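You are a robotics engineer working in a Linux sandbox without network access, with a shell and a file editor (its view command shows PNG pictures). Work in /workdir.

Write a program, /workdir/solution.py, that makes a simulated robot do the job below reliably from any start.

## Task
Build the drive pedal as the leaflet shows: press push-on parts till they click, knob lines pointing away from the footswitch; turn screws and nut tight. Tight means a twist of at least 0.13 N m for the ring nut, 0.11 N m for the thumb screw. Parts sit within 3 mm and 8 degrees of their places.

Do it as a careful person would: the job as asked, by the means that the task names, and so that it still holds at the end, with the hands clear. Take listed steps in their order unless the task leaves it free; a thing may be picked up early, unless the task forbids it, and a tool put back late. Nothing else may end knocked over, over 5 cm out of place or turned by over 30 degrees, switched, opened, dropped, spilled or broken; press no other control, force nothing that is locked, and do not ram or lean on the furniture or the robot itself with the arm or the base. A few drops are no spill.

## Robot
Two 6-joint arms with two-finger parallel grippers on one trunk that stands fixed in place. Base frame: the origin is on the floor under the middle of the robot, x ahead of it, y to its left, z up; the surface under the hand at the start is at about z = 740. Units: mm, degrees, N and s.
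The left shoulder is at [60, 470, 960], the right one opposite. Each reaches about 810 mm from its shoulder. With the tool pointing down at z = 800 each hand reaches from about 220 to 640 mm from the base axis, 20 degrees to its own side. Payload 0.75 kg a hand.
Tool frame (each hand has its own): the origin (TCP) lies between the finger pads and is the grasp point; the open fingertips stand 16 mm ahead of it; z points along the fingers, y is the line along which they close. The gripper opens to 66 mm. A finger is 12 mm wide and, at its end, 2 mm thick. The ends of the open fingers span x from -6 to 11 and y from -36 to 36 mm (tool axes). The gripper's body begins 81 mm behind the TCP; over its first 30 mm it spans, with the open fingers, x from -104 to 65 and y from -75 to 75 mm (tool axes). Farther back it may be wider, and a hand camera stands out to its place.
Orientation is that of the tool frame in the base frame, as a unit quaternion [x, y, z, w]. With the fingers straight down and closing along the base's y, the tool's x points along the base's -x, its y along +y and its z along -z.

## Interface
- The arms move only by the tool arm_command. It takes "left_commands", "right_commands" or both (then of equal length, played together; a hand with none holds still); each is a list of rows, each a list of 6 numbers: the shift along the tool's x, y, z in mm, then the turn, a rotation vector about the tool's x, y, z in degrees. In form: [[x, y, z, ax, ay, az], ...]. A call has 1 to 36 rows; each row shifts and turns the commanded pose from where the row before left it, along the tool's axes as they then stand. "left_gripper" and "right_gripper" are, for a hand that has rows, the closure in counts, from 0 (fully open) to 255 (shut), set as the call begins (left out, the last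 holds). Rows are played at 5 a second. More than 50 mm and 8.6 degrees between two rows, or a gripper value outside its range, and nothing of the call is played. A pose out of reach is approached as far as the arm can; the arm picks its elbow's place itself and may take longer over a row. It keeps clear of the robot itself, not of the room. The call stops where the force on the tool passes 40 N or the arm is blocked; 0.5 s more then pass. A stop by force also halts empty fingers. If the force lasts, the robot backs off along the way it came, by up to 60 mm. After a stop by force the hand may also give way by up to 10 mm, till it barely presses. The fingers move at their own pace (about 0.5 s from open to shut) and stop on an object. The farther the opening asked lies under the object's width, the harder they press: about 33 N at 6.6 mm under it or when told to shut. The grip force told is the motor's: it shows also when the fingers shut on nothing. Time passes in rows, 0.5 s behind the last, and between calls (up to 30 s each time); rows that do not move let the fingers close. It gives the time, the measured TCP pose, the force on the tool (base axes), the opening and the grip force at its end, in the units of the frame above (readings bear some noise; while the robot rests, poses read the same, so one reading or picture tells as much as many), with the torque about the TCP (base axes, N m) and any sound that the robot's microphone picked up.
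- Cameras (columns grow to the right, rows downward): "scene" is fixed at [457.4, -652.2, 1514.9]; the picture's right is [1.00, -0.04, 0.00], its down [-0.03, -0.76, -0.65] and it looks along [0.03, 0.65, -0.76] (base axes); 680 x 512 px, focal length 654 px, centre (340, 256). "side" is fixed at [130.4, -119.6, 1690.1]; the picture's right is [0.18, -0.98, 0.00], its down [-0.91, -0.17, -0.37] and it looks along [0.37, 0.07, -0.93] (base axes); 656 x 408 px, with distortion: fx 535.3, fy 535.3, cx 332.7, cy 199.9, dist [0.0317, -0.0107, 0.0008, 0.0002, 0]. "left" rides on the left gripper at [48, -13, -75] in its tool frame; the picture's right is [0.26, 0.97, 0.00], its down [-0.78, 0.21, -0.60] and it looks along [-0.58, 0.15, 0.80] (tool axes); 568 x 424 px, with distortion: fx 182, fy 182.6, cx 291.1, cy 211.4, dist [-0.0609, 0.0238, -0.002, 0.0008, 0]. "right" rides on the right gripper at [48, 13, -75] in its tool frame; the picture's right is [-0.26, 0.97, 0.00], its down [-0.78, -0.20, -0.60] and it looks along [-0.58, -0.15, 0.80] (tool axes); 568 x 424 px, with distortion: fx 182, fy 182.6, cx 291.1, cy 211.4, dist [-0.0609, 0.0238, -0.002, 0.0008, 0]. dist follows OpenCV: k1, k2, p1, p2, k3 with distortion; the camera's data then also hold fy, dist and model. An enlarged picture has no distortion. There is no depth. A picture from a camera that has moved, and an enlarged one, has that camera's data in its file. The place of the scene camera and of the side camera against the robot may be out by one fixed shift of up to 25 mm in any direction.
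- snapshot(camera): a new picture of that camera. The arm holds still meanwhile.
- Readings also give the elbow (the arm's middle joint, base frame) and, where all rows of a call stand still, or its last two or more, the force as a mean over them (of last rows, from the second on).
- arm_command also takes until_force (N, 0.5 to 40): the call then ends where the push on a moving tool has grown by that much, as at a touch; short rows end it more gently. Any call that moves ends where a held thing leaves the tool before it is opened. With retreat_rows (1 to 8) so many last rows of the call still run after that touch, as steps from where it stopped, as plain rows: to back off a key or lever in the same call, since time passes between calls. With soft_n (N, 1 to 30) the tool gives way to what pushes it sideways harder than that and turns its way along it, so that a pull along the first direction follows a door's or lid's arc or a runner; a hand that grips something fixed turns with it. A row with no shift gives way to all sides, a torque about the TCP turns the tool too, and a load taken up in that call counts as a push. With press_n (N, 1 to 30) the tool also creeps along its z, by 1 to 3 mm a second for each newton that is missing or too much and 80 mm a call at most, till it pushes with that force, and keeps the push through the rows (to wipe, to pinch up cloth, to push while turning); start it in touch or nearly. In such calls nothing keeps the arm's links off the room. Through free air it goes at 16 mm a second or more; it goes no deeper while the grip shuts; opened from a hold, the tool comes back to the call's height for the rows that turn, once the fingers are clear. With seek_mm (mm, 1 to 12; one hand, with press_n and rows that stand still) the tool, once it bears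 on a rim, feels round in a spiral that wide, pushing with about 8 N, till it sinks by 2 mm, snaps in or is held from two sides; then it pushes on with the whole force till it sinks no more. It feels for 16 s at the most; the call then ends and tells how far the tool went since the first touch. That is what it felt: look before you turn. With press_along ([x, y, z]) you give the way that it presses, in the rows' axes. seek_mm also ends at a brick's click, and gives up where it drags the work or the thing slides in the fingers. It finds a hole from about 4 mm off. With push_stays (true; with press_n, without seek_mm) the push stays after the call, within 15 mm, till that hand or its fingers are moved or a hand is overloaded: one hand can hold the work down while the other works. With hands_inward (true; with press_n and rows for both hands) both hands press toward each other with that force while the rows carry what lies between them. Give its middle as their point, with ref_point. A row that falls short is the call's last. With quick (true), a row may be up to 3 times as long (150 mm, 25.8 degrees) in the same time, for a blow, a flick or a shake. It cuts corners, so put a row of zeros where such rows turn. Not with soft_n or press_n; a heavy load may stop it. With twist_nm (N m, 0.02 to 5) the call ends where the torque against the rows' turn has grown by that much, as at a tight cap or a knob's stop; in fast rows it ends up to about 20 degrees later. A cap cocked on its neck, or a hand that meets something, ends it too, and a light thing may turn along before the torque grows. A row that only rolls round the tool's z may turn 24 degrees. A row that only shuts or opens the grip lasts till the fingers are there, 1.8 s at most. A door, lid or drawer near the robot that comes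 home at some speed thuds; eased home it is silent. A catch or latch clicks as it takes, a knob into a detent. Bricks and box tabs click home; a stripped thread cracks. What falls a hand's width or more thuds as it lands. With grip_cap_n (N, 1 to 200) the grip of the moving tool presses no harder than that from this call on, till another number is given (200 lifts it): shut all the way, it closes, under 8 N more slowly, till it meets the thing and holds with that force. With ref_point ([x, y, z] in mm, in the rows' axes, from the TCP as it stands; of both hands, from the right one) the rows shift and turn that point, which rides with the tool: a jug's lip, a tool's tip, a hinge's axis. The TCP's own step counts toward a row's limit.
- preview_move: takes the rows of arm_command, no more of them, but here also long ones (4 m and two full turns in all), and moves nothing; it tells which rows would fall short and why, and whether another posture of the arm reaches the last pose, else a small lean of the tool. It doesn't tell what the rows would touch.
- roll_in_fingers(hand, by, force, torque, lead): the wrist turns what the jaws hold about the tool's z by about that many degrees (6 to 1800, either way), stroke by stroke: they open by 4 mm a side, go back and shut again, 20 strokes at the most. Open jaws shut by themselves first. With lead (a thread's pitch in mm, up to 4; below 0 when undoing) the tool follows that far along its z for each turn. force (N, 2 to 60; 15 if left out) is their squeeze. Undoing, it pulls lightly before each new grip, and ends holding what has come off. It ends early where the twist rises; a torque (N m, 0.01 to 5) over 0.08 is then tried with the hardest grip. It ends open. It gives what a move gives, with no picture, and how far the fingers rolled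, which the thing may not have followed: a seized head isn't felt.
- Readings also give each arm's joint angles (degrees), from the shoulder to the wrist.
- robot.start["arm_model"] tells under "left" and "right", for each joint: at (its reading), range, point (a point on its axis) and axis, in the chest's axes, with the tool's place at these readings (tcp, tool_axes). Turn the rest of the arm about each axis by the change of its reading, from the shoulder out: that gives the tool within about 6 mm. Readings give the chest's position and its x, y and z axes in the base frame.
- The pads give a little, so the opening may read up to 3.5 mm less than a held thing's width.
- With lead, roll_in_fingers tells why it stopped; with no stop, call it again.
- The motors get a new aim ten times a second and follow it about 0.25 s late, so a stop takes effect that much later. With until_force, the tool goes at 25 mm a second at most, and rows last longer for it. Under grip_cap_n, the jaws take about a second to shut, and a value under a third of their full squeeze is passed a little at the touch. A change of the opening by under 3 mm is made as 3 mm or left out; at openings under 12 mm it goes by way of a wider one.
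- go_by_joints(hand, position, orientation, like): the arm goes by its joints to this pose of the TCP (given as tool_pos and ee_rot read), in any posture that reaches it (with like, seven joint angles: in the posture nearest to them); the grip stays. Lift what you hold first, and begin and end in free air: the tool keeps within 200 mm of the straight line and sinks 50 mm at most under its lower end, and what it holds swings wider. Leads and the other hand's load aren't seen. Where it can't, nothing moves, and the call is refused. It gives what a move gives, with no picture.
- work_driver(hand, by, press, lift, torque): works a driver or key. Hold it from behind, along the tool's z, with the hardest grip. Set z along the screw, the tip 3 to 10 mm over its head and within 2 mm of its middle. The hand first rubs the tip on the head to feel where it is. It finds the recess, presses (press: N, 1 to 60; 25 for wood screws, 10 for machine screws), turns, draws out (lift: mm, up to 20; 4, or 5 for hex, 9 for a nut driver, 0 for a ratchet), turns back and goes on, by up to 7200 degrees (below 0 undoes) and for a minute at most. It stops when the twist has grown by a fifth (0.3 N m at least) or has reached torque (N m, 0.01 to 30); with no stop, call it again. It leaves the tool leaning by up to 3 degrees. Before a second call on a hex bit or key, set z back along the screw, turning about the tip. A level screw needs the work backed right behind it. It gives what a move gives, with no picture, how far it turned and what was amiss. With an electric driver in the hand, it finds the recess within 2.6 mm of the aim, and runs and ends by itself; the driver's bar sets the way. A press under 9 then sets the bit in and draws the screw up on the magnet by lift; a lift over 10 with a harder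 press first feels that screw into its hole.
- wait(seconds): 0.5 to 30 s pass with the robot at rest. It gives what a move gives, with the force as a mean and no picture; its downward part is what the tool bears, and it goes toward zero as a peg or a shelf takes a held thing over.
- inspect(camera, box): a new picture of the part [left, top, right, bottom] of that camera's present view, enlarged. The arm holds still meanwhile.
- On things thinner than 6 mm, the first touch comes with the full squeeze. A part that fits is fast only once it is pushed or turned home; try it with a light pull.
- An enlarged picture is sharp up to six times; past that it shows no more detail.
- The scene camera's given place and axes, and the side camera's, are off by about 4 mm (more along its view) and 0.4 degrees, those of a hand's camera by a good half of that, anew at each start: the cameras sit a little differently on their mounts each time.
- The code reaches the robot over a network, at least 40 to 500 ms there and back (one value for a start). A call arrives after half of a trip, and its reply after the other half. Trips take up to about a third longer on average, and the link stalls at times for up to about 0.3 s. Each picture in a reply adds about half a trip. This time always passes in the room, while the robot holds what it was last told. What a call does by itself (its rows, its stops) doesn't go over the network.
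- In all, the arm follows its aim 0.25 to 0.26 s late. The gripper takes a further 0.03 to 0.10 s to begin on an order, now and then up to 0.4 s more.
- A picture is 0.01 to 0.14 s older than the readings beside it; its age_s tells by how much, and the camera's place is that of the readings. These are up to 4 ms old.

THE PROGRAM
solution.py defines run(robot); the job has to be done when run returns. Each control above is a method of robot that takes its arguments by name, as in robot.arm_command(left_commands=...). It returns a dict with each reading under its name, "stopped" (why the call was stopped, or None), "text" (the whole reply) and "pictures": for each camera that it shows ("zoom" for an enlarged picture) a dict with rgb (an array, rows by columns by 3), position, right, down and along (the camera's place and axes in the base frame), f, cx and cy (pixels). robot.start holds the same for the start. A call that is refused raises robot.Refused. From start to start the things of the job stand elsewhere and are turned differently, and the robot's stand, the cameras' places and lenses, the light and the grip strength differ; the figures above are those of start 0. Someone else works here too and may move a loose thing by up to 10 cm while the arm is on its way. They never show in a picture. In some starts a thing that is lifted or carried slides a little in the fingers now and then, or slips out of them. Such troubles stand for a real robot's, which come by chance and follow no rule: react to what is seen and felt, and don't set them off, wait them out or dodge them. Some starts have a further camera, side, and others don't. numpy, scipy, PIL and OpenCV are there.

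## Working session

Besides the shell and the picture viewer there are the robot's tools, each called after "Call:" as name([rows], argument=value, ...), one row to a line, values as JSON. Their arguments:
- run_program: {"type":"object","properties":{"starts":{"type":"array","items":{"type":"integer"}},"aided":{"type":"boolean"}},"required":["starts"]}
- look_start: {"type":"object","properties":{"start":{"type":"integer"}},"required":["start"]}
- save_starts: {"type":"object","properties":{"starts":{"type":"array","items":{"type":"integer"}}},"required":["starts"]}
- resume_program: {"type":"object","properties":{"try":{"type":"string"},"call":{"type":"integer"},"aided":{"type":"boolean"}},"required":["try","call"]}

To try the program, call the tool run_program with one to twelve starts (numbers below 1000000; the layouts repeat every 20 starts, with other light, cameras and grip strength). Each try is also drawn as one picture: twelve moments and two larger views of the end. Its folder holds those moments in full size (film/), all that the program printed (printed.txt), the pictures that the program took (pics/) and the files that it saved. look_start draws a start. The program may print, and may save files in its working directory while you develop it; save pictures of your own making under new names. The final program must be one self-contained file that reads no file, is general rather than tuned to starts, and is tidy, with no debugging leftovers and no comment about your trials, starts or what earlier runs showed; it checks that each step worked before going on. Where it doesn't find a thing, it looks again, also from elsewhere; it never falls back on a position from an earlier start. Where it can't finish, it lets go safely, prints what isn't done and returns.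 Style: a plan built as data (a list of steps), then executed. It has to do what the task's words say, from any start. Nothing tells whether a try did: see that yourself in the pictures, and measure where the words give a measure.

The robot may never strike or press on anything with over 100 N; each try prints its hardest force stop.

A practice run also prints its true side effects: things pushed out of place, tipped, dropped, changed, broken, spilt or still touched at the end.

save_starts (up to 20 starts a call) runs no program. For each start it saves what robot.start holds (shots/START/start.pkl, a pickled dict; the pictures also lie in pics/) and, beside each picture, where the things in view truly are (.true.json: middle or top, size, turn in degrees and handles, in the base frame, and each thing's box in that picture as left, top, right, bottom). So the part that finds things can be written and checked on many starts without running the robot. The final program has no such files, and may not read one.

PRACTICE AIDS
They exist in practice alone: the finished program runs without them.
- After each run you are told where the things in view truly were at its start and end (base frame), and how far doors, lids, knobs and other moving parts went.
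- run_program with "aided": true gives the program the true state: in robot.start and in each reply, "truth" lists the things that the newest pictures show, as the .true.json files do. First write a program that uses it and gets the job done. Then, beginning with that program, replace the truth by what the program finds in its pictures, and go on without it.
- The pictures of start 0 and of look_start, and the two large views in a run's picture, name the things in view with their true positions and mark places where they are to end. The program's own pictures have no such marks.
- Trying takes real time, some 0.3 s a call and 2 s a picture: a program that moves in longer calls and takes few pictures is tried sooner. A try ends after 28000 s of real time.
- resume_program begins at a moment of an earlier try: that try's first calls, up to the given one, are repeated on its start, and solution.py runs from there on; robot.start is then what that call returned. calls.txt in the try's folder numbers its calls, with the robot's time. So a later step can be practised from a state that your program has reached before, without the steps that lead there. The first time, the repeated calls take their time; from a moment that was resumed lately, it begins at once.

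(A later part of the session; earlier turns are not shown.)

```bash
cd /workdir; cat dev/grasp.py dev/mat.py
```

```text
from search import *  # DEV


# ---------------------------------------------------------------- choosing grips

HOVER = 22.0
Grip = collections.namedtuple('Grip', 'pose width cost')
Move = collections.namedtuple('Move', 'cost arm grip start end first_play last_play')
NO_MOVE = Move(np.inf, *[None] * 6)


def grips(centre, closing, width, pitches, depths, asides=(0,), cost=0.0):
    """Grips that close along an axis of the part, as the hand's pose in the part's frame."""
    base = {'x': rz(90), 'y': np.eye(3), 'z': rx(90)}[closing]
    return [Grip(frame(centre + (base @ ry(180 - pitch)) @ (aside, 0, depth), base @ ry(180 - pitch) @ rz(flip)), width,
                 cost + 0.25 * (max(depths) - depth) + 0.15 * abs(aside))
            for pitch in pitches for flip in (0, 180) for depth in depths for aside in asides]


def round_grips(height, width, low, high, depths=(0, 1, 2, 3.3)):
    """Grips across a round part, and along it, which serve to move it out of a tight place."""
    return (grips(height * EZ, 'y', width, range(0, 181, 10), depths, (0, -2, 2))
            + grips((low + high) / 2 * EZ, 'z', high - low, (0,), (1.5, 3), (0, -3, 3), 1.5))


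AROUND = range(-180, 180, 10)
GRIPS = {
    'battery': (grips((0, 1, 11), 'x', 26, range(-60, 61, 10), (1, 2.5, 4))
                + grips((0, 0, 8.5), 'y', 48, AROUND, (0, 3), cost=2) + grips((0, 0, 8.5), 'x', 26, AROUND, (0,), cost=2)),
    'board': (grips((-8, 0, 1), 'y', 50, range(-50, 51, 10), (2, 4), (0, -12, 12))
              + [grip._replace(pose=frame((-49, 0, 0), rz(way)) @ grip.pose) for way in range(0, 360, 30)
                 for grip in grips(16 * EZ, 'y', 18, range(0, 51, 10), (5,), cost=2)]),
    'shell': grips((0, 0, 22), 'y', 58, range(-50, 51, 10), (6, 10)),
    'transistor': round_grips(6, 9, -4.6, 11.9),
    'lamp': round_grips(8, 8, -4.6, 23),
    'yellow capacitor': round_grips(7, 10, -4.6, 15),
    'blue capacitor': round_grips(7, 10, -4.6, 15),
    'screw': round_grips(7, 16, -8, 12),
    'washer': grips(1.5 * EZ, 'y', 22, range(0, 51, 10), (0.5, 1.5, 2.5)),
    'nut': round_grips(4.5, 19, 0, 8),
    'cap': round_grips(5, 22, 0, 11),
    'knob': round_grips(10, 18, 0, 17, (0, 2, 4, 6))}


def twins(kind, pose):
    """The poses that are the same as this one for a round part; the first has its y level."""
    if not kind.round:
        return pose[None]
    level = heading(pose[2, :2]) if abs(pose[2, 2]) < 0.98 else 0
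    return np.array([pose @ frame(rotation=rz(level + spin)) for spin in range(0, 360, 15)])


def strain(arm, hands):
    """How awkward these hand poses are for the arm; infinite if they, or the hover over them, are out of reach."""
    q, over = arm.postures(hands), arm.postures(hands + np.outer(np.r_[HOVER * EZ, 0], (0, 0, 0, 1)))
    lean, margin = np.arccos(-hands[..., 2, 2].clip(-1, 1)) / DEG, np.minimum(leeway(q), leeway(over) + 2)
    cost = (lean / 35) ** 2 + 8 * hands[..., 2, 1] ** 2 + np.maximum(14 - margin, 0) / 5 + np.maximum(50 - q[..., 2], 0) / 25
    return np.where((margin > 1) & (lean < 63) & (np.abs(q - over).max(-1) < 25), cost, np.inf)


def tightness(arm, part, hand, width):
    """The cost of the lack of room for the fingers around a part, and the play to leave them on each side."""
    def room(play, rise):
        return hand_clearance(arm, shifted(hand, rise * EZ), min(width + 2 * play, FULL_OPENING), [part], False, 2.0)

    closed = room(0, 0)
    for play in (3.5, 2.5, 1.7) if closed > 0.3 else ():
        least = min(closed, *[room(play, rise) for rise in (0, 4, 10, 20)])
        if least > min(closed - 0.01, 1.0) or play < 2 and least > -0.2:
            return 1.5 * max(1.2 - least, 0) + 0.5 * (3.5 - play), play
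    return np.inf, 0


class Station:
    """What it costs an arm to have each grip on a part at one of some poses. The fingers' room is worked out as needed."""

    def __init__(self, arm, part, poses, extras=0.0, spin=True, options=None):
        self.arm, self.part, self.plays = arm, part, {}
        self.options = options or GRIPS[part.name]
        self.poses = np.vstack([twins(part.kind, pose) if spin else [pose] for pose in poses])
        self.hands = self.poses[None] @ np.array([grip.pose for grip in self.options])[:, None]
        self.costs = np.full(self.hands.shape[:2], np.inf)
        usable = (self.hands[..., 2, 2] < -0.45) & (np.abs(self.hands[..., 2, 1]) < 0.6)
        self.costs[usable] = strain(arm, self.hands[usable])
        self.costs += np.repeat(np.broadcast_to(extras, len(poses)), len(self.poses) // len(poses))

    def checked(self, g):
        """Whether the room for the cheapest use of this grip had been counted in; now it is."""
        k = self.costs[g].argmin()
        if (g, k) in self.plays:
            return True
        extra, self.plays[g, k] = tightness(self.arm, self.part, self.hands[g, k], self.options[g].width)
        self.costs[g, k] += extra
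        return False


def plan_move(start, end):
    """The cheapest grip with which the part can be taken at one station and left at the other."""
    own = np.array([grip.cost for grip in start.options])
    for _ in range(600):
        totals = own + start.costs.min(1) + end.costs.min(1)
        g = totals.argmin()
        if not np.isfinite(totals[g]):
            break
        if start.checked(g) and end.checked(g):
            i, k = start.costs[g].argmin(), end.costs[g].argmin()
            return Move(totals[g], start.arm, start.options[g], start.poses[i], end.poses[k], start.plays[g, i], end.plays[g, k])
    return NO_MOVE


def cheapest(moves):
    return min([NO_MOVE, *moves], key=lambda move: move.cost)


def resting_at(kind, point):
    """The poses in which a part may be left lying at that place."""
    lying = resting((90,), 30) if kind.round and kind.name != 'washer' else []
    standing = [] if kind.wires else [np.eye(3)] if kind.round else headings(30)
    return [frame(point - (rest[2] @ kind.skin.T).min() * EZ - rest @ kind.shape.middle, rest) for rest in standing + lying]


def rests_freely(part, pose):
    """Whether the part would touch nothing there, and be borne by the table or by the mat alone."""
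    world, skin = part.world, apply(pose, skin_of(part.shape, 3))
    beyond = np.abs(apply(inverse(world.mat.pose), skin)[:, :2]) - world.mat.shape.high[:2]
    borne = skin[:, 2].min() < MAT_TOP - 2 or beyond.max() < 0
    return borne and clearance(world, skin + 3.5 * EZ, [part, *world.arms[0].fingers, *world.arms[1].fingers], 3) > 2.8


def free_rests(part, points, count):
    """Poses for a part to be left in, with their costs, at the roomiest of the points, which have costs of their own."""
    world, rests, chosen = part.world, [], []
    others = [body for body in (world.mat, world.plate, *world.parts) if body.known and body is not part]
    skin = np.vstack([apply(body.pose, skin_of(body.shape, 6)) for body in others])
    costs = []
    for point, cost in points:
        gaps = np.linalg.norm((skin - point)[:, :2], axis=1) - 0.3 * (skin[:, 2] - point[2] - 12).clip(0)
        room = gaps[skin[:, 2] > point[2] + 2].min() - part.shape.reach
        costs.append(cost + max(30 - room, 0) / 6 if room > 3 - 0.7 * part.shape.reach else np.inf)
    for k in np.argsort(costs)[:min(np.isfinite(costs).sum(), 60)]:
        if len(chosen) < count and all(norm(points[k][0] - other) > 45 for other in chosen):
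            free = [(pose, costs[k]) for pose in resting_at(part.kind, points[k][0]) if rests_freely(part, pose)]
            rests, chosen = rests + free, chosen + [points[k][0]] * bool(free)
    return rests


def mat_points(world, reach):
    """Places on the mat for a part of that size, in the mat's frame."""
    edge = world.mat.shape.high[:2] - max(0.5 * reach, 15)
    return grid(np.linspace(-edge[0], edge[0], 17), np.linspace(-edge[1], edge[1], 41), [0])


def stopovers(part):
    """Poses in which a part can be left and taken anew: on the bare table, and on the mat between the arms."""
    world = part.world
    table = [(point, norm(point - (560, -280, TABLE)) / 150) for point in grid(range(540, 630, 20), range(-410, 160, 20), [TABLE])]
    mat = [(point, abs(point[1]) / 100 + max(point[0] - 330, 0) / 100) for point in apply(world.mat.pose, mat_points(world, part.shape.reach))]
    return free_rests(part, table, 1) + free_rests(part, mat, 1)


def route(part, seats, spin, content):
    """The next move that takes a part towards one of its seats, and whether it gets there."""
    arms = part.world.arms
    starts, ends = [[Station(arm, part, poses, 0, spins) for arm in arms] for poses, spins in (([part.pose], spin), (seats, spin))]
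    direct = cheapest(map(plan_move, starts, ends))
    say('direct', part.name, direct.cost)  # DEV
    if direct.cost < content:
        return direct, True
    poses, extras = [], []
    for pose, cost in stopovers(part):
        onward = cheapest(plan_move(Station(end.arm, part, [pose], 0, spin), end) for end in ends)
        poses.append(pose), extras.append(cost + min(onward.cost, 25 + angle_between(pose[:3, 2], EZ) / 20))
    first = cheapest(plan_move(Station(arm, part, [part.pose]), Station(arm, part, poses, extras)) for arm in arms)
    say('by stopover', first.cost)  # DEV
    if not np.isfinite(min(direct.cost, first.cost)):
        raise Trouble(f'the {part.name} cannot be gripped where it lies')
    return (direct, True) if direct.cost < first.cost + 1 else (first, False)


# ---------------------------------------------------------------- taking and leaving

def look_at(arm, part):
    return arm.look(part.middle, part.shape.reach + 12)


def carried(part, before):
    """The motion that has taken the part from that pose to its present one, without a round part's spin."""
    if not part.kind.round:
        return part.pose @ inverse(before)
    turning = aligning(before[:3, 2], part.pose[:3, 2])
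    return frame(part.middle - turning @ apply(before, part.shape.middle), turning)


def take(part, move):
    """Picks a part up, and sees how it sits in the fingers."""
    arm, grip, before = move.arm, move.grip, part.pose
    opening = grip.width + 2 * move.first_play
    make_room(arm)
    travel(arm, shifted(move.start @ grip.pose, HOVER * EZ), opening)
    part.loosen([0.3, 0.6])
    if not observe(arm.world, look_at(arm, part), part) or angle_between(before[:3, 2], part.pose[:3, 2]) > 15:
        raise Trouble(f'the {part.name} is not where it was')
    start = carried(part, before) @ move.start
    arm.go(start @ grip.pose, 7, within=0.9)
    say('at grip', part.name, difference(arm.pose, start @ grip.pose), 'cost', move.cost, 'z', grip.pose[:3, 2], arm.pose[:3, 2], grip.pose[:3, 3])  # DEV
    local = inverse(arm.pose) @ start
    gap = arm.grip(0)
    say('gap', gap, grip.width)  # DEV
    if not grip.width - 4 < gap < grip.width + 2:
        let_go(arm, opening)
        raise Trouble(f'the fingers did not get the {part.name}')
    square = aligning(local[:3, :3] @ grip.pose[:3, 1], EY)
    inner = apply(local, grip.pose[:3, 3])
    part.attach(arm.hand, frame(inner * (1, 0, 1), square) @ shifted(local, -inner), [0.7, 0.15, 0.5, 0.7, 3, 0.7])
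    arm.held, arm.move = part, move._replace(start=start)
    arm.go(shifted(arm.pose, HOVER * EZ), 7)
    check_hold(arm)


def check_hold(arm):
    """Measures the held part again; gives the view."""
    part, world = arm.held, arm.world
    view, before = look_at(arm, part), part.local
    for doubt in ([0.2, 0.05, 0.2, 0.2, 0.7, 0.2], [2.5, 0.5, 2, 2, 12, 2]):
        part.loosen(doubt)
        if register(world, view, part).get(part, 0) >= MATCH:
            say('in hand', difference(part.local, before))  # DEV
            return view
    raise Trouble(f'the {part.name} has slipped')


def holding_at(arm, pose, rise=0.0):
    """The hand's pose that has the held part so far over that pose."""
    return shifted(pose, rise * EZ) @ inverse(arm.held.local)


def let_go(arm, opening):
    """Opens the fingers and lifts the hand."""
    part, arm.held = arm.held, None
    if part:
        part.lay(part.pose, (1.5, 4))
    arm.grip(opening)
    arm.go(shifted(arm.pose, HOVER * EZ), 6)


def set_down(move):
    arm = move.arm
    travel(arm, holding_at(arm, move.end, HOVER))
    check_hold(arm)
    arm.go(holding_at(arm, move.end, -0.3), 6)
    say('set down', difference(arm.held.pose, move.end))  # DEV
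    let_go(arm, move.grip.width + 2 * move.last_play)


def pin_down(part):
    """Makes sure of where a loose part is, and searches for it if it has gone; gives the part."""
    world = part.world
    for _ in range(3):
        if part.known and locate(world, part):
            return part
        search(world, part.kind)
        part = parts_of(world, part.name)[-1]
    raise Trouble(f'the {part.name} cannot be made out')


def fetch(part, seats, spin=True):
    """Takes a part in a grip that suits one of its seats, setting it down on the way if that needs another grip."""
    for content in (6, 9, 14, 30):
        part = pin_down(part)
        move, final = route(part, seats, spin, content)
        take(part, move)
        if final:
            return part, move
        set_down(move)
    raise Trouble(f'the {part.name} cannot be turned the right way')
from grasp import *  # DEV
import devlog  # DEV


# ---------------------------------------------------------------- bringing the work mat within reach, and back

NEAR_PLACE = frame((385, -180, MAT_TOP))
HANDLES = (grips((-70, -39.5, 3), 'x', 20, range(-25, 26, 5), (0.7,))
           + grips((-108.5, 0, 2.6), 'y', 30, range(-15, 16, 5), (0.7,), cost=2))


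def in_the_way(world, part):
    """Whether a part is not wholly on the mat, and lies where the mat is to pass."""
    mat, skin = world.mat, apply(part.pose, skin_of(part.shape, 3))
    half, here, there = mat.shape.high[:2], mat.pose[:2, 3], NEAR_PLACE[:2, 3]
    if skin[:, 2].min() > MAT_TOP - 2.5 and (np.abs(apply(inverse(mat.pose), part.middle)[:2]) < half - 5).all():
        return False
    passed = np.abs(skin[:, :2] - np.linspace(here, there, 20)[:, None]) < half + np.linspace(0, 35, 20)[:, None, None]
    return bool(passed[1:].all(2).any())


def park(part):
    """Puts a part on the mat, if possible upright, where it will be easy to take later. False if no grip serves."""
    world, moves = part.world, []
    places = mat_points(world, part.shape.reach)
    later = (np.linalg.norm(apply(NEAR_PLACE, places) - SHOULDERS['right'], axis=1) - 560).clip(0) / 60
    for arm in world.arms:
        points = apply(world.mat.pose, places)
        now = (np.linalg.norm((points - arm.shoulder)[:, :2], axis=1) - 540).clip(0) / 25
        rests = free_rests(part, list(zip(points, now + later)), 2)
        extras = [cost + angle_between(pose[:3, 2], EZ) / 20 + abs(heading(pose[:3, 0])) / 90 * (not part.kind.round) for pose, cost in rests]
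        if rests:
            moves.append(plan_move(Station(arm, part, [part.pose]), Station(arm, part, [pose for pose, _ in rests], extras)))
    move = cheapest(moves)
    if move is not NO_MOVE:
        take(part, move)
        set_down(move)
    return move is not NO_MOVE


def clear_the_way(world):
    left = []
    for _ in range(16):
        for kind in missing(world, KINDS.values()):
            search(world, kind)
        blocking = [part for part in world.parts if part.known and part not in left and in_the_way(world, part)]
        if not blocking:
            return
        part = pin_down(blocking[0])
        if in_the_way(world, part) and not park(part):
            left.append(part)
    raise Trouble('the way of the mat is not clear')


def drag(arm, end):
    """Draws what the hand grips over the table. The force is raised till it slides, and then follows the hand's lag."""
    start, whole = arm.pose, difference(end, arm.pose)[:2]
    force, goal, last = 3.0, start[:3, 3], start[:3, 3]
    for _ in range(40):
        here = arm.pose[:3, 3]
        lack = (end[:3, 3] - here) * (1, 1, 0)
        ahead, moved = lack[:2] @ unit(whole), norm((here - last)[:2])
        say('drag', lack, here[2] - end[2, 3], force, devlog.force(arm))  # DEV
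        if ahead < 0.6:
            return
        way = unit(lack + 4 * np.r_[unit(whole), 0])
        force = max(force + np.clip(0.4 * (goal - here) @ way, -2, 2) + min(0.3 + 0.2 * ahead, 1.5) * (moved < 1.5), 0)
        if force > 20:
            raise Trouble('the mat does not slide')
        step = min(0.7 * ahead, 4 * moved + 0.5, 36)
        last, goal = here, here + step * way
        rotation = between(end, start, min(2 * (ahead - step) / norm(whole), 1))[:3, :3]
        before, after = arm.postures([frame((*(goal + back * way)[:2], end[2, 3]), rotation) for back in (-1, 0)])
        # Outwards, the allowance for the joints' friction would press the mat onto the table.
        inwards = whole @ (arm.shoulder - here)[:2] > 0
        aim = arm.aim_for(after, np.sign(after - before).astype(int) * inwards, force * way)
        arm.play([arm.aim + (aim - arm.aim) * share for share in eased(max(step, 10), 10)] + [aim])
    raise Trouble('the mat does not slide')


def tow(world, goal):
    """Grips a block of the jig and slides the mat to the goal by it."""
    arm, mat = world.arms[1], world.mat
    move = plan_move(*[Station(arm, mat, [pose], spin=False, options=HANDLES) for pose in (mat.pose, goal)])
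    if move is NO_MOVE:
        raise Trouble('the mat cannot be gripped')
    opening = move.grip.width + 2 * move.first_play
    make_room(arm)
    travel(arm, shifted(mat.pose @ move.grip.pose, HOVER * EZ), opening)
    register(world, arm.look(apply(mat.pose, move.grip.pose[:3, 3]), 45))
    arm.go(mat.pose @ move.grip.pose, 7, within=0.9)
    if abs(arm.grip(0) - move.grip.width + 1) > 3:
        let_go(arm, opening)
        raise Trouble('the fingers did not get the mat')
    start, mat.misses = arm.pose, 9
    try:
        drag(arm, goal @ inverse(mat.pose) @ start)
    finally:
        mat.local = shifted(mat.local, (arm.pose - start)[:3, 3] * (1, 1, 0))
        arm.relax()
        let_go(arm, opening)
    measure_mat(world)
    say('mat', difference(mat.pose, goal))  # DEV


def bring_mat_near(world):
    if norm(difference(world.mat.pose, NEAR_PLACE)[:2]) > 30:
        clear_the_way(world)
        tow(world, NEAR_PLACE)


def put_mat_back(world):
    """A short push would go astray, so the mat is drawn back a little before each further one."""
    for _ in range(3):
        error = difference(world.mat.pose, world.home)
        if norm(error[:2]) + 1.5 * abs(error[5]) < 3:
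            return
        if norm(error[:2]) < 40:
            tow(world, between(world.home, NEAR_PLACE, 0.35))
        tow(world, world.home)
```

```bash
cd /workdir; cat dev/search.py dev/motion.py
```

```text
from find import *  # DEV
import devlog  # DEV


# ---------------------------------------------------------------- looking for the parts

TABLE_GRID = [np.array([x, y, MAT_TOP]) for k, y in enumerate(range(-400, 201, 120))
              for x in (330, 450, 570, 690)[::(-1) ** k]]
RINGS = [radius * along(angle) for radius, step in ((0, 360), (95, 60), (190, 30)) for angle in range(0, 360, step)]


class Part(Body):
    """One of the kit's things. Once it is fitted, it rides on what it is fitted to."""

    def __init__(self, world, kind, pose):
        super().__init__(world, kind.name, None, pose, [0], kind.shape)
        self.kind, self.fitted, self.footing = kind, False, 0.0
        world.parts.append(self)
        self.lay(pose)

    @property
    def big(self):
        return self.shape.reach > 40

    def lay(self, pose, doubt=(3.5, 7)):
        mat = self.world.mat
        aboard = (np.abs(apply(inverse(mat.pose) @ pose, self.shape.middle)[:2]) < mat.shape.high[:2]).all()
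        self.put(mat if aboard else None, pose, doubt)
        self.known, self.misses = True, 0


def parts_of(world, name):
    return [part for part in world.parts if part.known and part.name == name]


def missing(world, kinds):
    return [kind for kind in kinds if len(parts_of(world, kind.name)) < kind.count]


def arms_for(world, point):
    """The arms on whose side the point lies."""
    return [arm for arm in world.arms if point[1] * np.sign(arm.shoulder[1]) > -130]


def register(world, view, *others):
    """Fits the view to the big things in it, and counts against those that it does not show where they should be."""
    held = [arm.held for arm in world.arms]
    bodies = [world.mat, world.plate] + [part for part in world.parts if part.known and part.big and part not in held + [*others]]
    world.last = ''  # DEV
    devlog.keep(world, view, others) if others else None  # DEV
    shares = world.fit(view, bodies + [*others])
    for body in bodies:
        if body in shares and (shares[body] >= MATCH or shares[body] < 0.28):
            body.misses = 0 if shares[body] >= MATCH else body.misses + 1
    note(world, view, world.last)  # DEV
    return shares


def glance(world, point, distance, radius, arms=None, **wishes):
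    view = behold(arms or arms_for(world, point), point, distance, radius, **wishes)
    register(world, view)
    return view


def lock_on(world, view, bodies, poses, doubt):
    """Tries poses for the first of the bodies, and keeps the one from which most edges match."""
    best = (0, None)
    for pose in poses:
        bodies[0].put(None, pose, doubt)
        sighted = world.sighted(view, bodies)
        if sighted:
            matched, (_, _, step, _) = world.trial(view, sighted)
            merit = np.dot(matched - 0.2, [entry[3] for entry in sighted.values()])
            if merit > best[0]:
                best = merit, shifted(pose, step[:3] * (1, 1, 0))
    bodies[0].put(None, poses[0] if best[1] is None else best[1], doubt)
    shares = world.fit(view, bodies)
    return bodies[0] in shares and sorted(shares.values())[-2:][0] >= MATCH


def find_mat(world):
    """Finds the work mat by the base plate on it, or by the shell once that covers the plate."""
    fitted = [part for part in world.parts if part.fitted and part.big]
    kind, expected = KINDS['shell' if any(part.name == 'shell' for part in fitted) else 'plate'], world.mat.pose
    for ring, arm in zip(RINGS, itertools.cycle(world.arms[::-1])):
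        point = expected[:3, 3] + ring
        view = behold([arm], point, 310, 250, way=(0.4, -0.3 * np.sign(arm.shoulder[1]), -1))
        poses = [frame((*pose[:2, 3], MAT_TOP), rz(wrap(heading(pose[:3, 0]), 180)))
                 for pose in guesses(view, kind, point + (12 if kind.name == 'shell' else 5) * EZ, 130, 5)]
        world.plate.attach(world.mat, np.eye(4), [0.7, 0.7, 0.05, 0.05, 0.05, 0.4])
        found = lock_on(world, view, [world.mat, world.plate, *fitted], [expected, *poses], [12, 12, 0.1, 0.02, 0.02, 2.5])
        note(world, view, 'mat ' + world.last)  # DEV
        if found:
            world.mat.misses = world.plate.misses = 0
            return
    raise Trouble('the work mat is not to be seen')


def measure_mat(world):
    """Finds the mat, and looks at it with both hands."""
    for part in world.parts:
        if not part.fitted:
            part.loosen([1.5, 0.5])
    find_mat(world)
    for arm in world.arms[::-1]:
        side = np.sign(arm.shoulder[1])
        for y, distance, radius, way in ((20, 310, 260, (0.1, -0.5 * side, -1)), (80, 240, 190, (0.6, 0.1 * side, -1))):
            glance(world, apply(world.mat.pose, (0, side * y, 0)), distance, radius, [arm], way=way)


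def find_leaflet(world):
    """Finds the leaflet's stand, so that the hands keep off it."""
    for y in (-170, -260, -80):
        view = behold(world.arms[1:], np.array([700, y, 780.0]), 260, 200, way=(1, 0.5, -1))
        register(world, view)
        poses = [frame((685, y, TABLE + 1)) for y in range(-120, 121, 20)]
        found = lock_on(world, view, [world.leaflet], poses, [10, 10, 0.5, 0.1, 0.5, 2])
        note(world, view, 'leaflet ' + world.last)  # DEV
        if found:
            return
    raise Trouble('the leaflet is not to be seen')


def find_big(world, kind, centre):
    """Finds the shell, the circuit board or the battery in wide views."""
    for ring in RINGS[:7] + [1.3 * ring for ring in RINGS[7:]]:
        point = np.array([*(centre + 1.2 * ring)[:2].clip((280, -420), (650, 260)), MAT_TOP + 5])
        view = glance(world, point, 270, 110 + 0.6 * kind.shape.reach)
        found = Scene(world, view).recognise([kind], point, 60)
        if found and found[0] > 0.3:
            part = Part(world, kind, found[2])
            part.lay(found[2], (4, 4))
            if locate(world, part):
                return part
    raise Trouble(f'the {kind.name} is not to be seen')


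def scan(world, view):
    """Enters the new parts that a view shows clearly; gives the other strange places, with merit and likely kind."""
    scene, leads, tried = Scene(world, view), [], []
    scale = view.scale(view.on_level((view.width / 2, view.height / 2), MAT_TOP))
    spots = scene.spots(scale)
    while spots:
        tried.append(spots.pop(0))
        merit, kind, pose = scene.recognise(SMALL, tried[-1], 11) or (0, None, None)
        place = apply(pose, kind.shape.middle) if kind else tried[-1]
        if any(norm((place - part.middle)[:2]) < 0.6 * part.shape.reach + 1 for part in world.parts if part.known and not part.big):
            continue
        if kind and merit > (0.21 if scale > 5 and missing(world, [kind]) else 0.55):
            scene.explain(Part(world, kind, pose))
            world.fit(view, world.parts[-1:])
            spots = [spot for spot in scene.spots(scale) if all(norm(spot - other) > 6 for other in tried)]
            note(world, view, f'new {kind.name} {merit:.2f} {place.round()}')  # DEV
        else:
            leads.append((merit - 0.1 * (place[2] > MAT_TOP + 12), kind, place))
    return leads


def follow_leads(world, leads, kinds, least, most):
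    """Looks closely at the most promising of the strange places, while parts of these kinds are missing."""
    for _ in range(most):
        lacking = missing(world, kinds)
        leads[:] = [lead for lead in leads if all(norm(lead[2] - part.middle) > 9 for part in world.parts if part.known)]
        leads.sort(key=lambda lead: lead[0] if lead[1] in lacking else 0.2 * min(lead[0], 0.3))
        if not lacking or not leads or (leads[-1][0] if leads[-1][1] in lacking else 0) < least:
            return
        place = leads.pop()[2]
        leads[:] = [lead for lead in leads if norm(lead[2] - place) > 15]
        with contextlib.suppress(Trouble):
            scan(world, glance(world, place, 130, 32))


def survey(world, kinds, points, thorough=False):
    """Looks over these places, and then over the whole table from other sides, till all of the kinds are found."""
    for way, shift in ((-EZ, 0), ((0.5, 0.3, -1), (-50, 60, 0)), ((-0.3, -0.4, -1), (30, -50, 0))):
        leads = []
        for point in points:
            if not thorough and not missing(world, kinds):
                return
            with contextlib.suppress(Trouble):
                leads += scan(world, glance(world, point, 200, 85, way=way))
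            follow_leads(world, leads, kinds, 0.2, 0 if thorough else 2)
        follow_leads(world, leads, kinds, -1, 14)
        points, thorough = [point + shift for point in TABLE_GRID], False
    if missing(world, kinds):
        raise Trouble(f'a {missing(world, kinds)[0].name} is not to be seen')


def search(world, kind):
    """Finds a missing part, beginning where one of its kind was last."""
    centre = [world.mat.middle, *[part.middle for part in world.parts if part.kind is kind and not part.known]][-1]
    if kind.shape.reach > 25:
        find_big(world, kind, centre)
    else:
        points = [np.array([*(centre + ring)[:2], MAT_TOP]) for ring in RINGS]
        survey(world, [kind], [point for point in points if 240 < point[0] < 740 and -500 < point[1] < 300])


def observe(world, view, part):
    """Fits a part in a close view, and settles which end is its foot. False if it is not there."""
    kind = part.kind
    if register(world, view, part).get(part, 0) < MATCH:
        return False
    if kind.marked and not part.fitted:
        veils = world.veils(view, part)
        part.footing += foot_marks(view, veils, kind, part.pose) - foot_marks(view, veils, kind, flipped(part.shape, part.pose))
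        if part.footing < 0:
            part.local, part.footing = flipped(part.shape, part.local), -part.footing
            part.loosen([0.5, 2])
            world.fit(view, [part])
    if kind.name == 'knob' and angle_between(part.pose[:3, 2], view.eye - part.middle) < 65:
        line = knob_line(view, part.pose)
        part.local = part.local @ frame(rotation=rz(line or 0))
    return True


def locate(world, part, arms=None):
    """Measures a loose part from two sides or more. False, and the part is forgotten, if it is not there."""
    kind, ways, good, misses = part.kind, [], 0, 0
    distance, radius = (190, 1.05 * part.shape.reach) if part.big else (125, part.shape.reach + 14)
    part.loosen([1, 3] if kind.round else [1, 1])
    for attempt in range(6):
        unsure = kind.marked and part.footing < 1
        if good >= 2 and not unsure:
            return True
        way = -EZ + part.pose[:3, 2] * (1, 1, 0) * (-1) ** attempt * (unsure and attempt > 0)
        view = behold(arms or arms_for(world, part.middle), part.middle, distance, radius, way=way, unlike=ways[-2:], but=[part])
        ways.append(part.middle - view.eye)
        if observe(world, view, part):
            good += 1
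            continue
        part.known = False
        found = Scene(world, view).recognise([kind], part.middle, 14)
        if found and found[0] > 0.15:
            part.lay(found[2])
            part.footing = 0.0
            good = int(observe(world, view, part))
        else:
            misses += 1
            part.known = misses < 2
            if not part.known:
                return False
    part.known = good >= 2
    return part.known


def get_bearings(world):
    """Calibrates the hands and their cameras on the things themselves, and finds all the parts."""
    for arm in world.arms:
        arm.anchor(arm.postures(rest_pose(arm)))
        arm.grip(30)
        world.fit(arm.look(apply(arm.pose, (0, 0, -14)), 24), arm.fingers)
        arm.grip(FULL_OPENING)
    measure_mat(world)
    world.home = world.mat.pose
    for name, x, y in (('shell', 0, 100), ('board', 0, 186), ('battery', -100, 235)):
        if missing(world, [KINDS[name]]):
            find_big(world, KINDS[name], apply(world.mat.pose, (x, y, 0)))
    find_leaflet(world)
    survey(world, SMALL, TABLE_GRID, thorough=True)


def make_world(robot):
    world = World()
    world.arms = [Arm(robot, world, side) for side in ('left', 'right')]
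    world.mat = Body(world, 'mat', None, frame((520, -60, MAT_TOP)), [0], mat_shape())
    world.plate = Body(world, 'plate', world.mat, np.eye(4), [0], plate_shape())
    world.leaflet = Body(world, 'leaflet', None, frame((670, 0, TABLE)), [0], leaflet_shape())
    return world
from arm import *  # DEV


# ---------------------------------------------------------------- moving among the things

CRUISE = 840.0
SIGHT = unit((-0.17, 0, 1))
STANCES = np.array([rz(way) @ ry(180 - lean) @ rz(roll + way) for lean in (0, 15, 30, 45, 60)
                    for way in range(0, 360, 30 if lean else 360) for roll in range(0, 360, 30)])


@functools.cache
def finger_skin():
    points = []
    for depth in np.r_[np.arange(0, 24, 1.5), np.arange(24, 97, 4)]:
        corners = finger_corners(min(depth, 68), 1) + 0.02 * depth * np.array([(-1, 0, 0), (1, 0, 0), (1, 1, 0), (-1, 1, 0)])
        corners[:, 2] = -depth
        for a, b in zip(corners, np.roll(corners, 1, 0)):
            points += list(np.linspace(a, b, int(norm(b - a) / (1.5 + depth / 15)) + 1, endpoint=False))
    return np.array(points)


@functools.cache
def skin_of(shape, spacing, grow=0.0):
    return shape.skin(spacing, grow)


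def hand_skin(arm, gap, loaded=True):
    """Points on the fingers, the palm and what the hand holds, in the hand's frame."""
    finger = finger_skin() + EY * gap / 2
    points = [finger, finger * (1, -1, 1), skin_of(arm.hand.shape, 11, 4)]
    if loaded and arm.held:
        points.append(apply(arm.held.local, skin_of(arm.held.shape, 3)))
    return np.vstack(points)


def clearance(world, points, but=(), limit=8.0):
    """How far these points keep from all that is known."""
    low, high = points.min(0), points.max(0)
    for body in world.solids(*but):
        if norm(np.maximum(np.maximum(low - body.middle, body.middle - high), 0)) < body.shape.reach + limit:
            limit = body.shape.clearance(apply(inverse(body.pose), points), limit)
    return limit


def hand_clearance(arm, pose, gap, but=(), loaded=True, limit=8.0):
    own = (arm.hand, *arm.fingers, arm.held)
    return clearance(arm.world, apply(pose, hand_skin(arm, gap, loaded)), (*own, *but), limit)


def sweep(start, end):
    return [start + (end - start) * share for share in eased(np.abs((end - start) * PACE).max(), 8.0)]


def hoisted(arm, q, skin, inward=0.0):
    """The posture with the hand raised as far as it must be to pass over the things."""
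    pose = arm.pose_at(q)
    lack = max(CRUISE - apply(pose, skin)[:, 2].min(), 0)
    for back in np.arange(inward, inward + 60, 3) if lack or inward else ():
        raised = arm.postures(shifted(pose, lack * EZ + back * unit((arm.shoulder - pose[:3, 3]) * (1, 1, 0))))
        if raised[2] > LOWEST[2] - 6:
            return np.clip(q + wrap(raised - q), LOWEST - 4, HIGHEST + 4)
    return q


def ways_to(arm, goal, gap):
    """Ways to the goal as three legs of postures: direct, then over the things, then also nearer to the shoulder."""
    end, skin = arm.postures(goal), hand_skin(arm, gap)
    yield [], sweep(arm.q, end), []
    for inward in (0, 50, 110):
        with contextlib.suppress(Trouble):
            up, over = hoisted(arm, arm.q, skin), hoisted(arm, end, skin)
            stops = [up, hoisted(arm, up, skin, inward), hoisted(arm, over, skin, inward), over]
            across = [hoisted(arm, q, skin) for a, b in zip(stops, stops[1:]) for q in sweep(a, b)]
            yield arm.straight(arm.pose_at(up), 25), across, arm.straight(goal, 18, arm.pose_at(over))


def travel(arm, goal, opening=None, within=None):
    """Takes the hand to the goal by the first way that is free."""
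    if not leeway(arm.postures(goal)) > -4:
        raise Trouble('a place is out of reach')
    if arm.astray:
        arm.regain()
    gap, best = max(arm.gap, opening or 0), (-np.inf, None)
    for up, across, down in ways_to(arm, goal, gap):
        stops = np.array([*([arm.q] + up)[-1:], *across])
        probes = np.vstack([stops[-1], *np.linspace(stops[:-1], stops[1:], 3, endpoint=False)])
        room = min(hand_clearance(arm, arm.pose_at(q), gap, limit=12) for q in probes)
        if room > best[0] + 1:
            best = room, up + across + down
        if room >= 11:
            break
    if best[0] < 1:
        raise Trouble('there is no free way')
    arm.follow(best[1] or [arm.q], opening)
    if within:
        arm.settle(goal, within)


def rest_pose(arm):
    return frame(arm.shoulder * (1, 0.93, 0) + (270, 0, 900), ry(180))


def retire(arm):
    if norm(arm.pose[:3, 3] - rest_pose(arm)[:3, 3]) > 25:
        travel(arm, rest_pose(arm))


def effort(arm, q):
    """How unwelcome postures are: far from the present one, near a limit or near full stretch."""
    return (np.abs((q - arm.q) * PACE).max(-1) / 100 + np.maximum(10 - leeway(q), 0) / 5
            + np.maximum(45 - q[..., 2], 0) / 15)


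def viewpoint(arm, point, distance, way=-EZ, unlike=(), but=(), size=6.0):
    """A hand pose whose camera sees the point freely, about along the given way and not along the unlike ones."""
    rays = STANCES @ SIGHT
    marks = point + size * np.array([(0, 0, 0), (1, 0, 0), (-1, 0, 0), (0, 1, 0), (0, -1, 0)])
    others = arm.world.solids(arm.world.room, arm.hand, *arm.fingers, arm.held, *but)
    choices = []
    for stretch in (1, 1.25, 1.6):
        poses = np.tile(np.eye(4), (len(STANCES), 1, 1))
        poses[:, :3, :3] = STANCES
        poses[:, :3, 3] = point - stretch * distance * rays - STANCES @ arm.camera.local[:3, 3]
        q = arm.postures(poses)
        cost = effort(arm, q) + np.arccos((rays @ unit(way)).clip(-1, 1)) / DEG / 15 + 5 * (stretch - 1)
        for other in unlike:
            cost += np.maximum(35 - np.arccos((rays @ unit(other)).clip(-1, 1)) / DEG, 0) / 4
        choices += [(cost[k], poses[k]) for k in np.flatnonzero((leeway(q) > 2) & (poses[:, 2, 3] > MAT_TOP + 38))]
    best = (np.inf, None)
    for cost, pose in sorted(choices, key=lambda choice: choice[0])[:150]:
        if cost < best[0] and hand_clearance(arm, pose, arm.gap, limit=17) >= 16:
            eye, hidden = apply(pose, arm.camera.local[:3, 3]), np.zeros(len(marks), bool)
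            for body in others:
                back = inverse(body.pose)
                hidden |= body.shape.hides(apply(back, marks), apply(back, eye))
            if cost + 6 * hidden.mean() < best[0]:
                best = cost + 6 * hidden.mean(), pose
    return best


def behold(arms, point, distance, radius, **wishes):
    """Brings the handiest camera to the point and takes a picture."""
    choices = [(*viewpoint(arm, point, distance, **wishes), arm) for arm in arms]
    _, pose, arm = min(choices, key=lambda choice: choice[0] + (norm(choice[2].pose[:3, 3] - rest_pose(choice[2])[:3, 3]) < 25))
    if pose is None:
        raise Trouble('a place cannot be looked at')
    make_room(arm)
    travel(arm, pose)
    return arm.look(point, radius)


def make_room(arm):
    for other in arm.world.arms:
        if other is not arm:
            retire(other)
```

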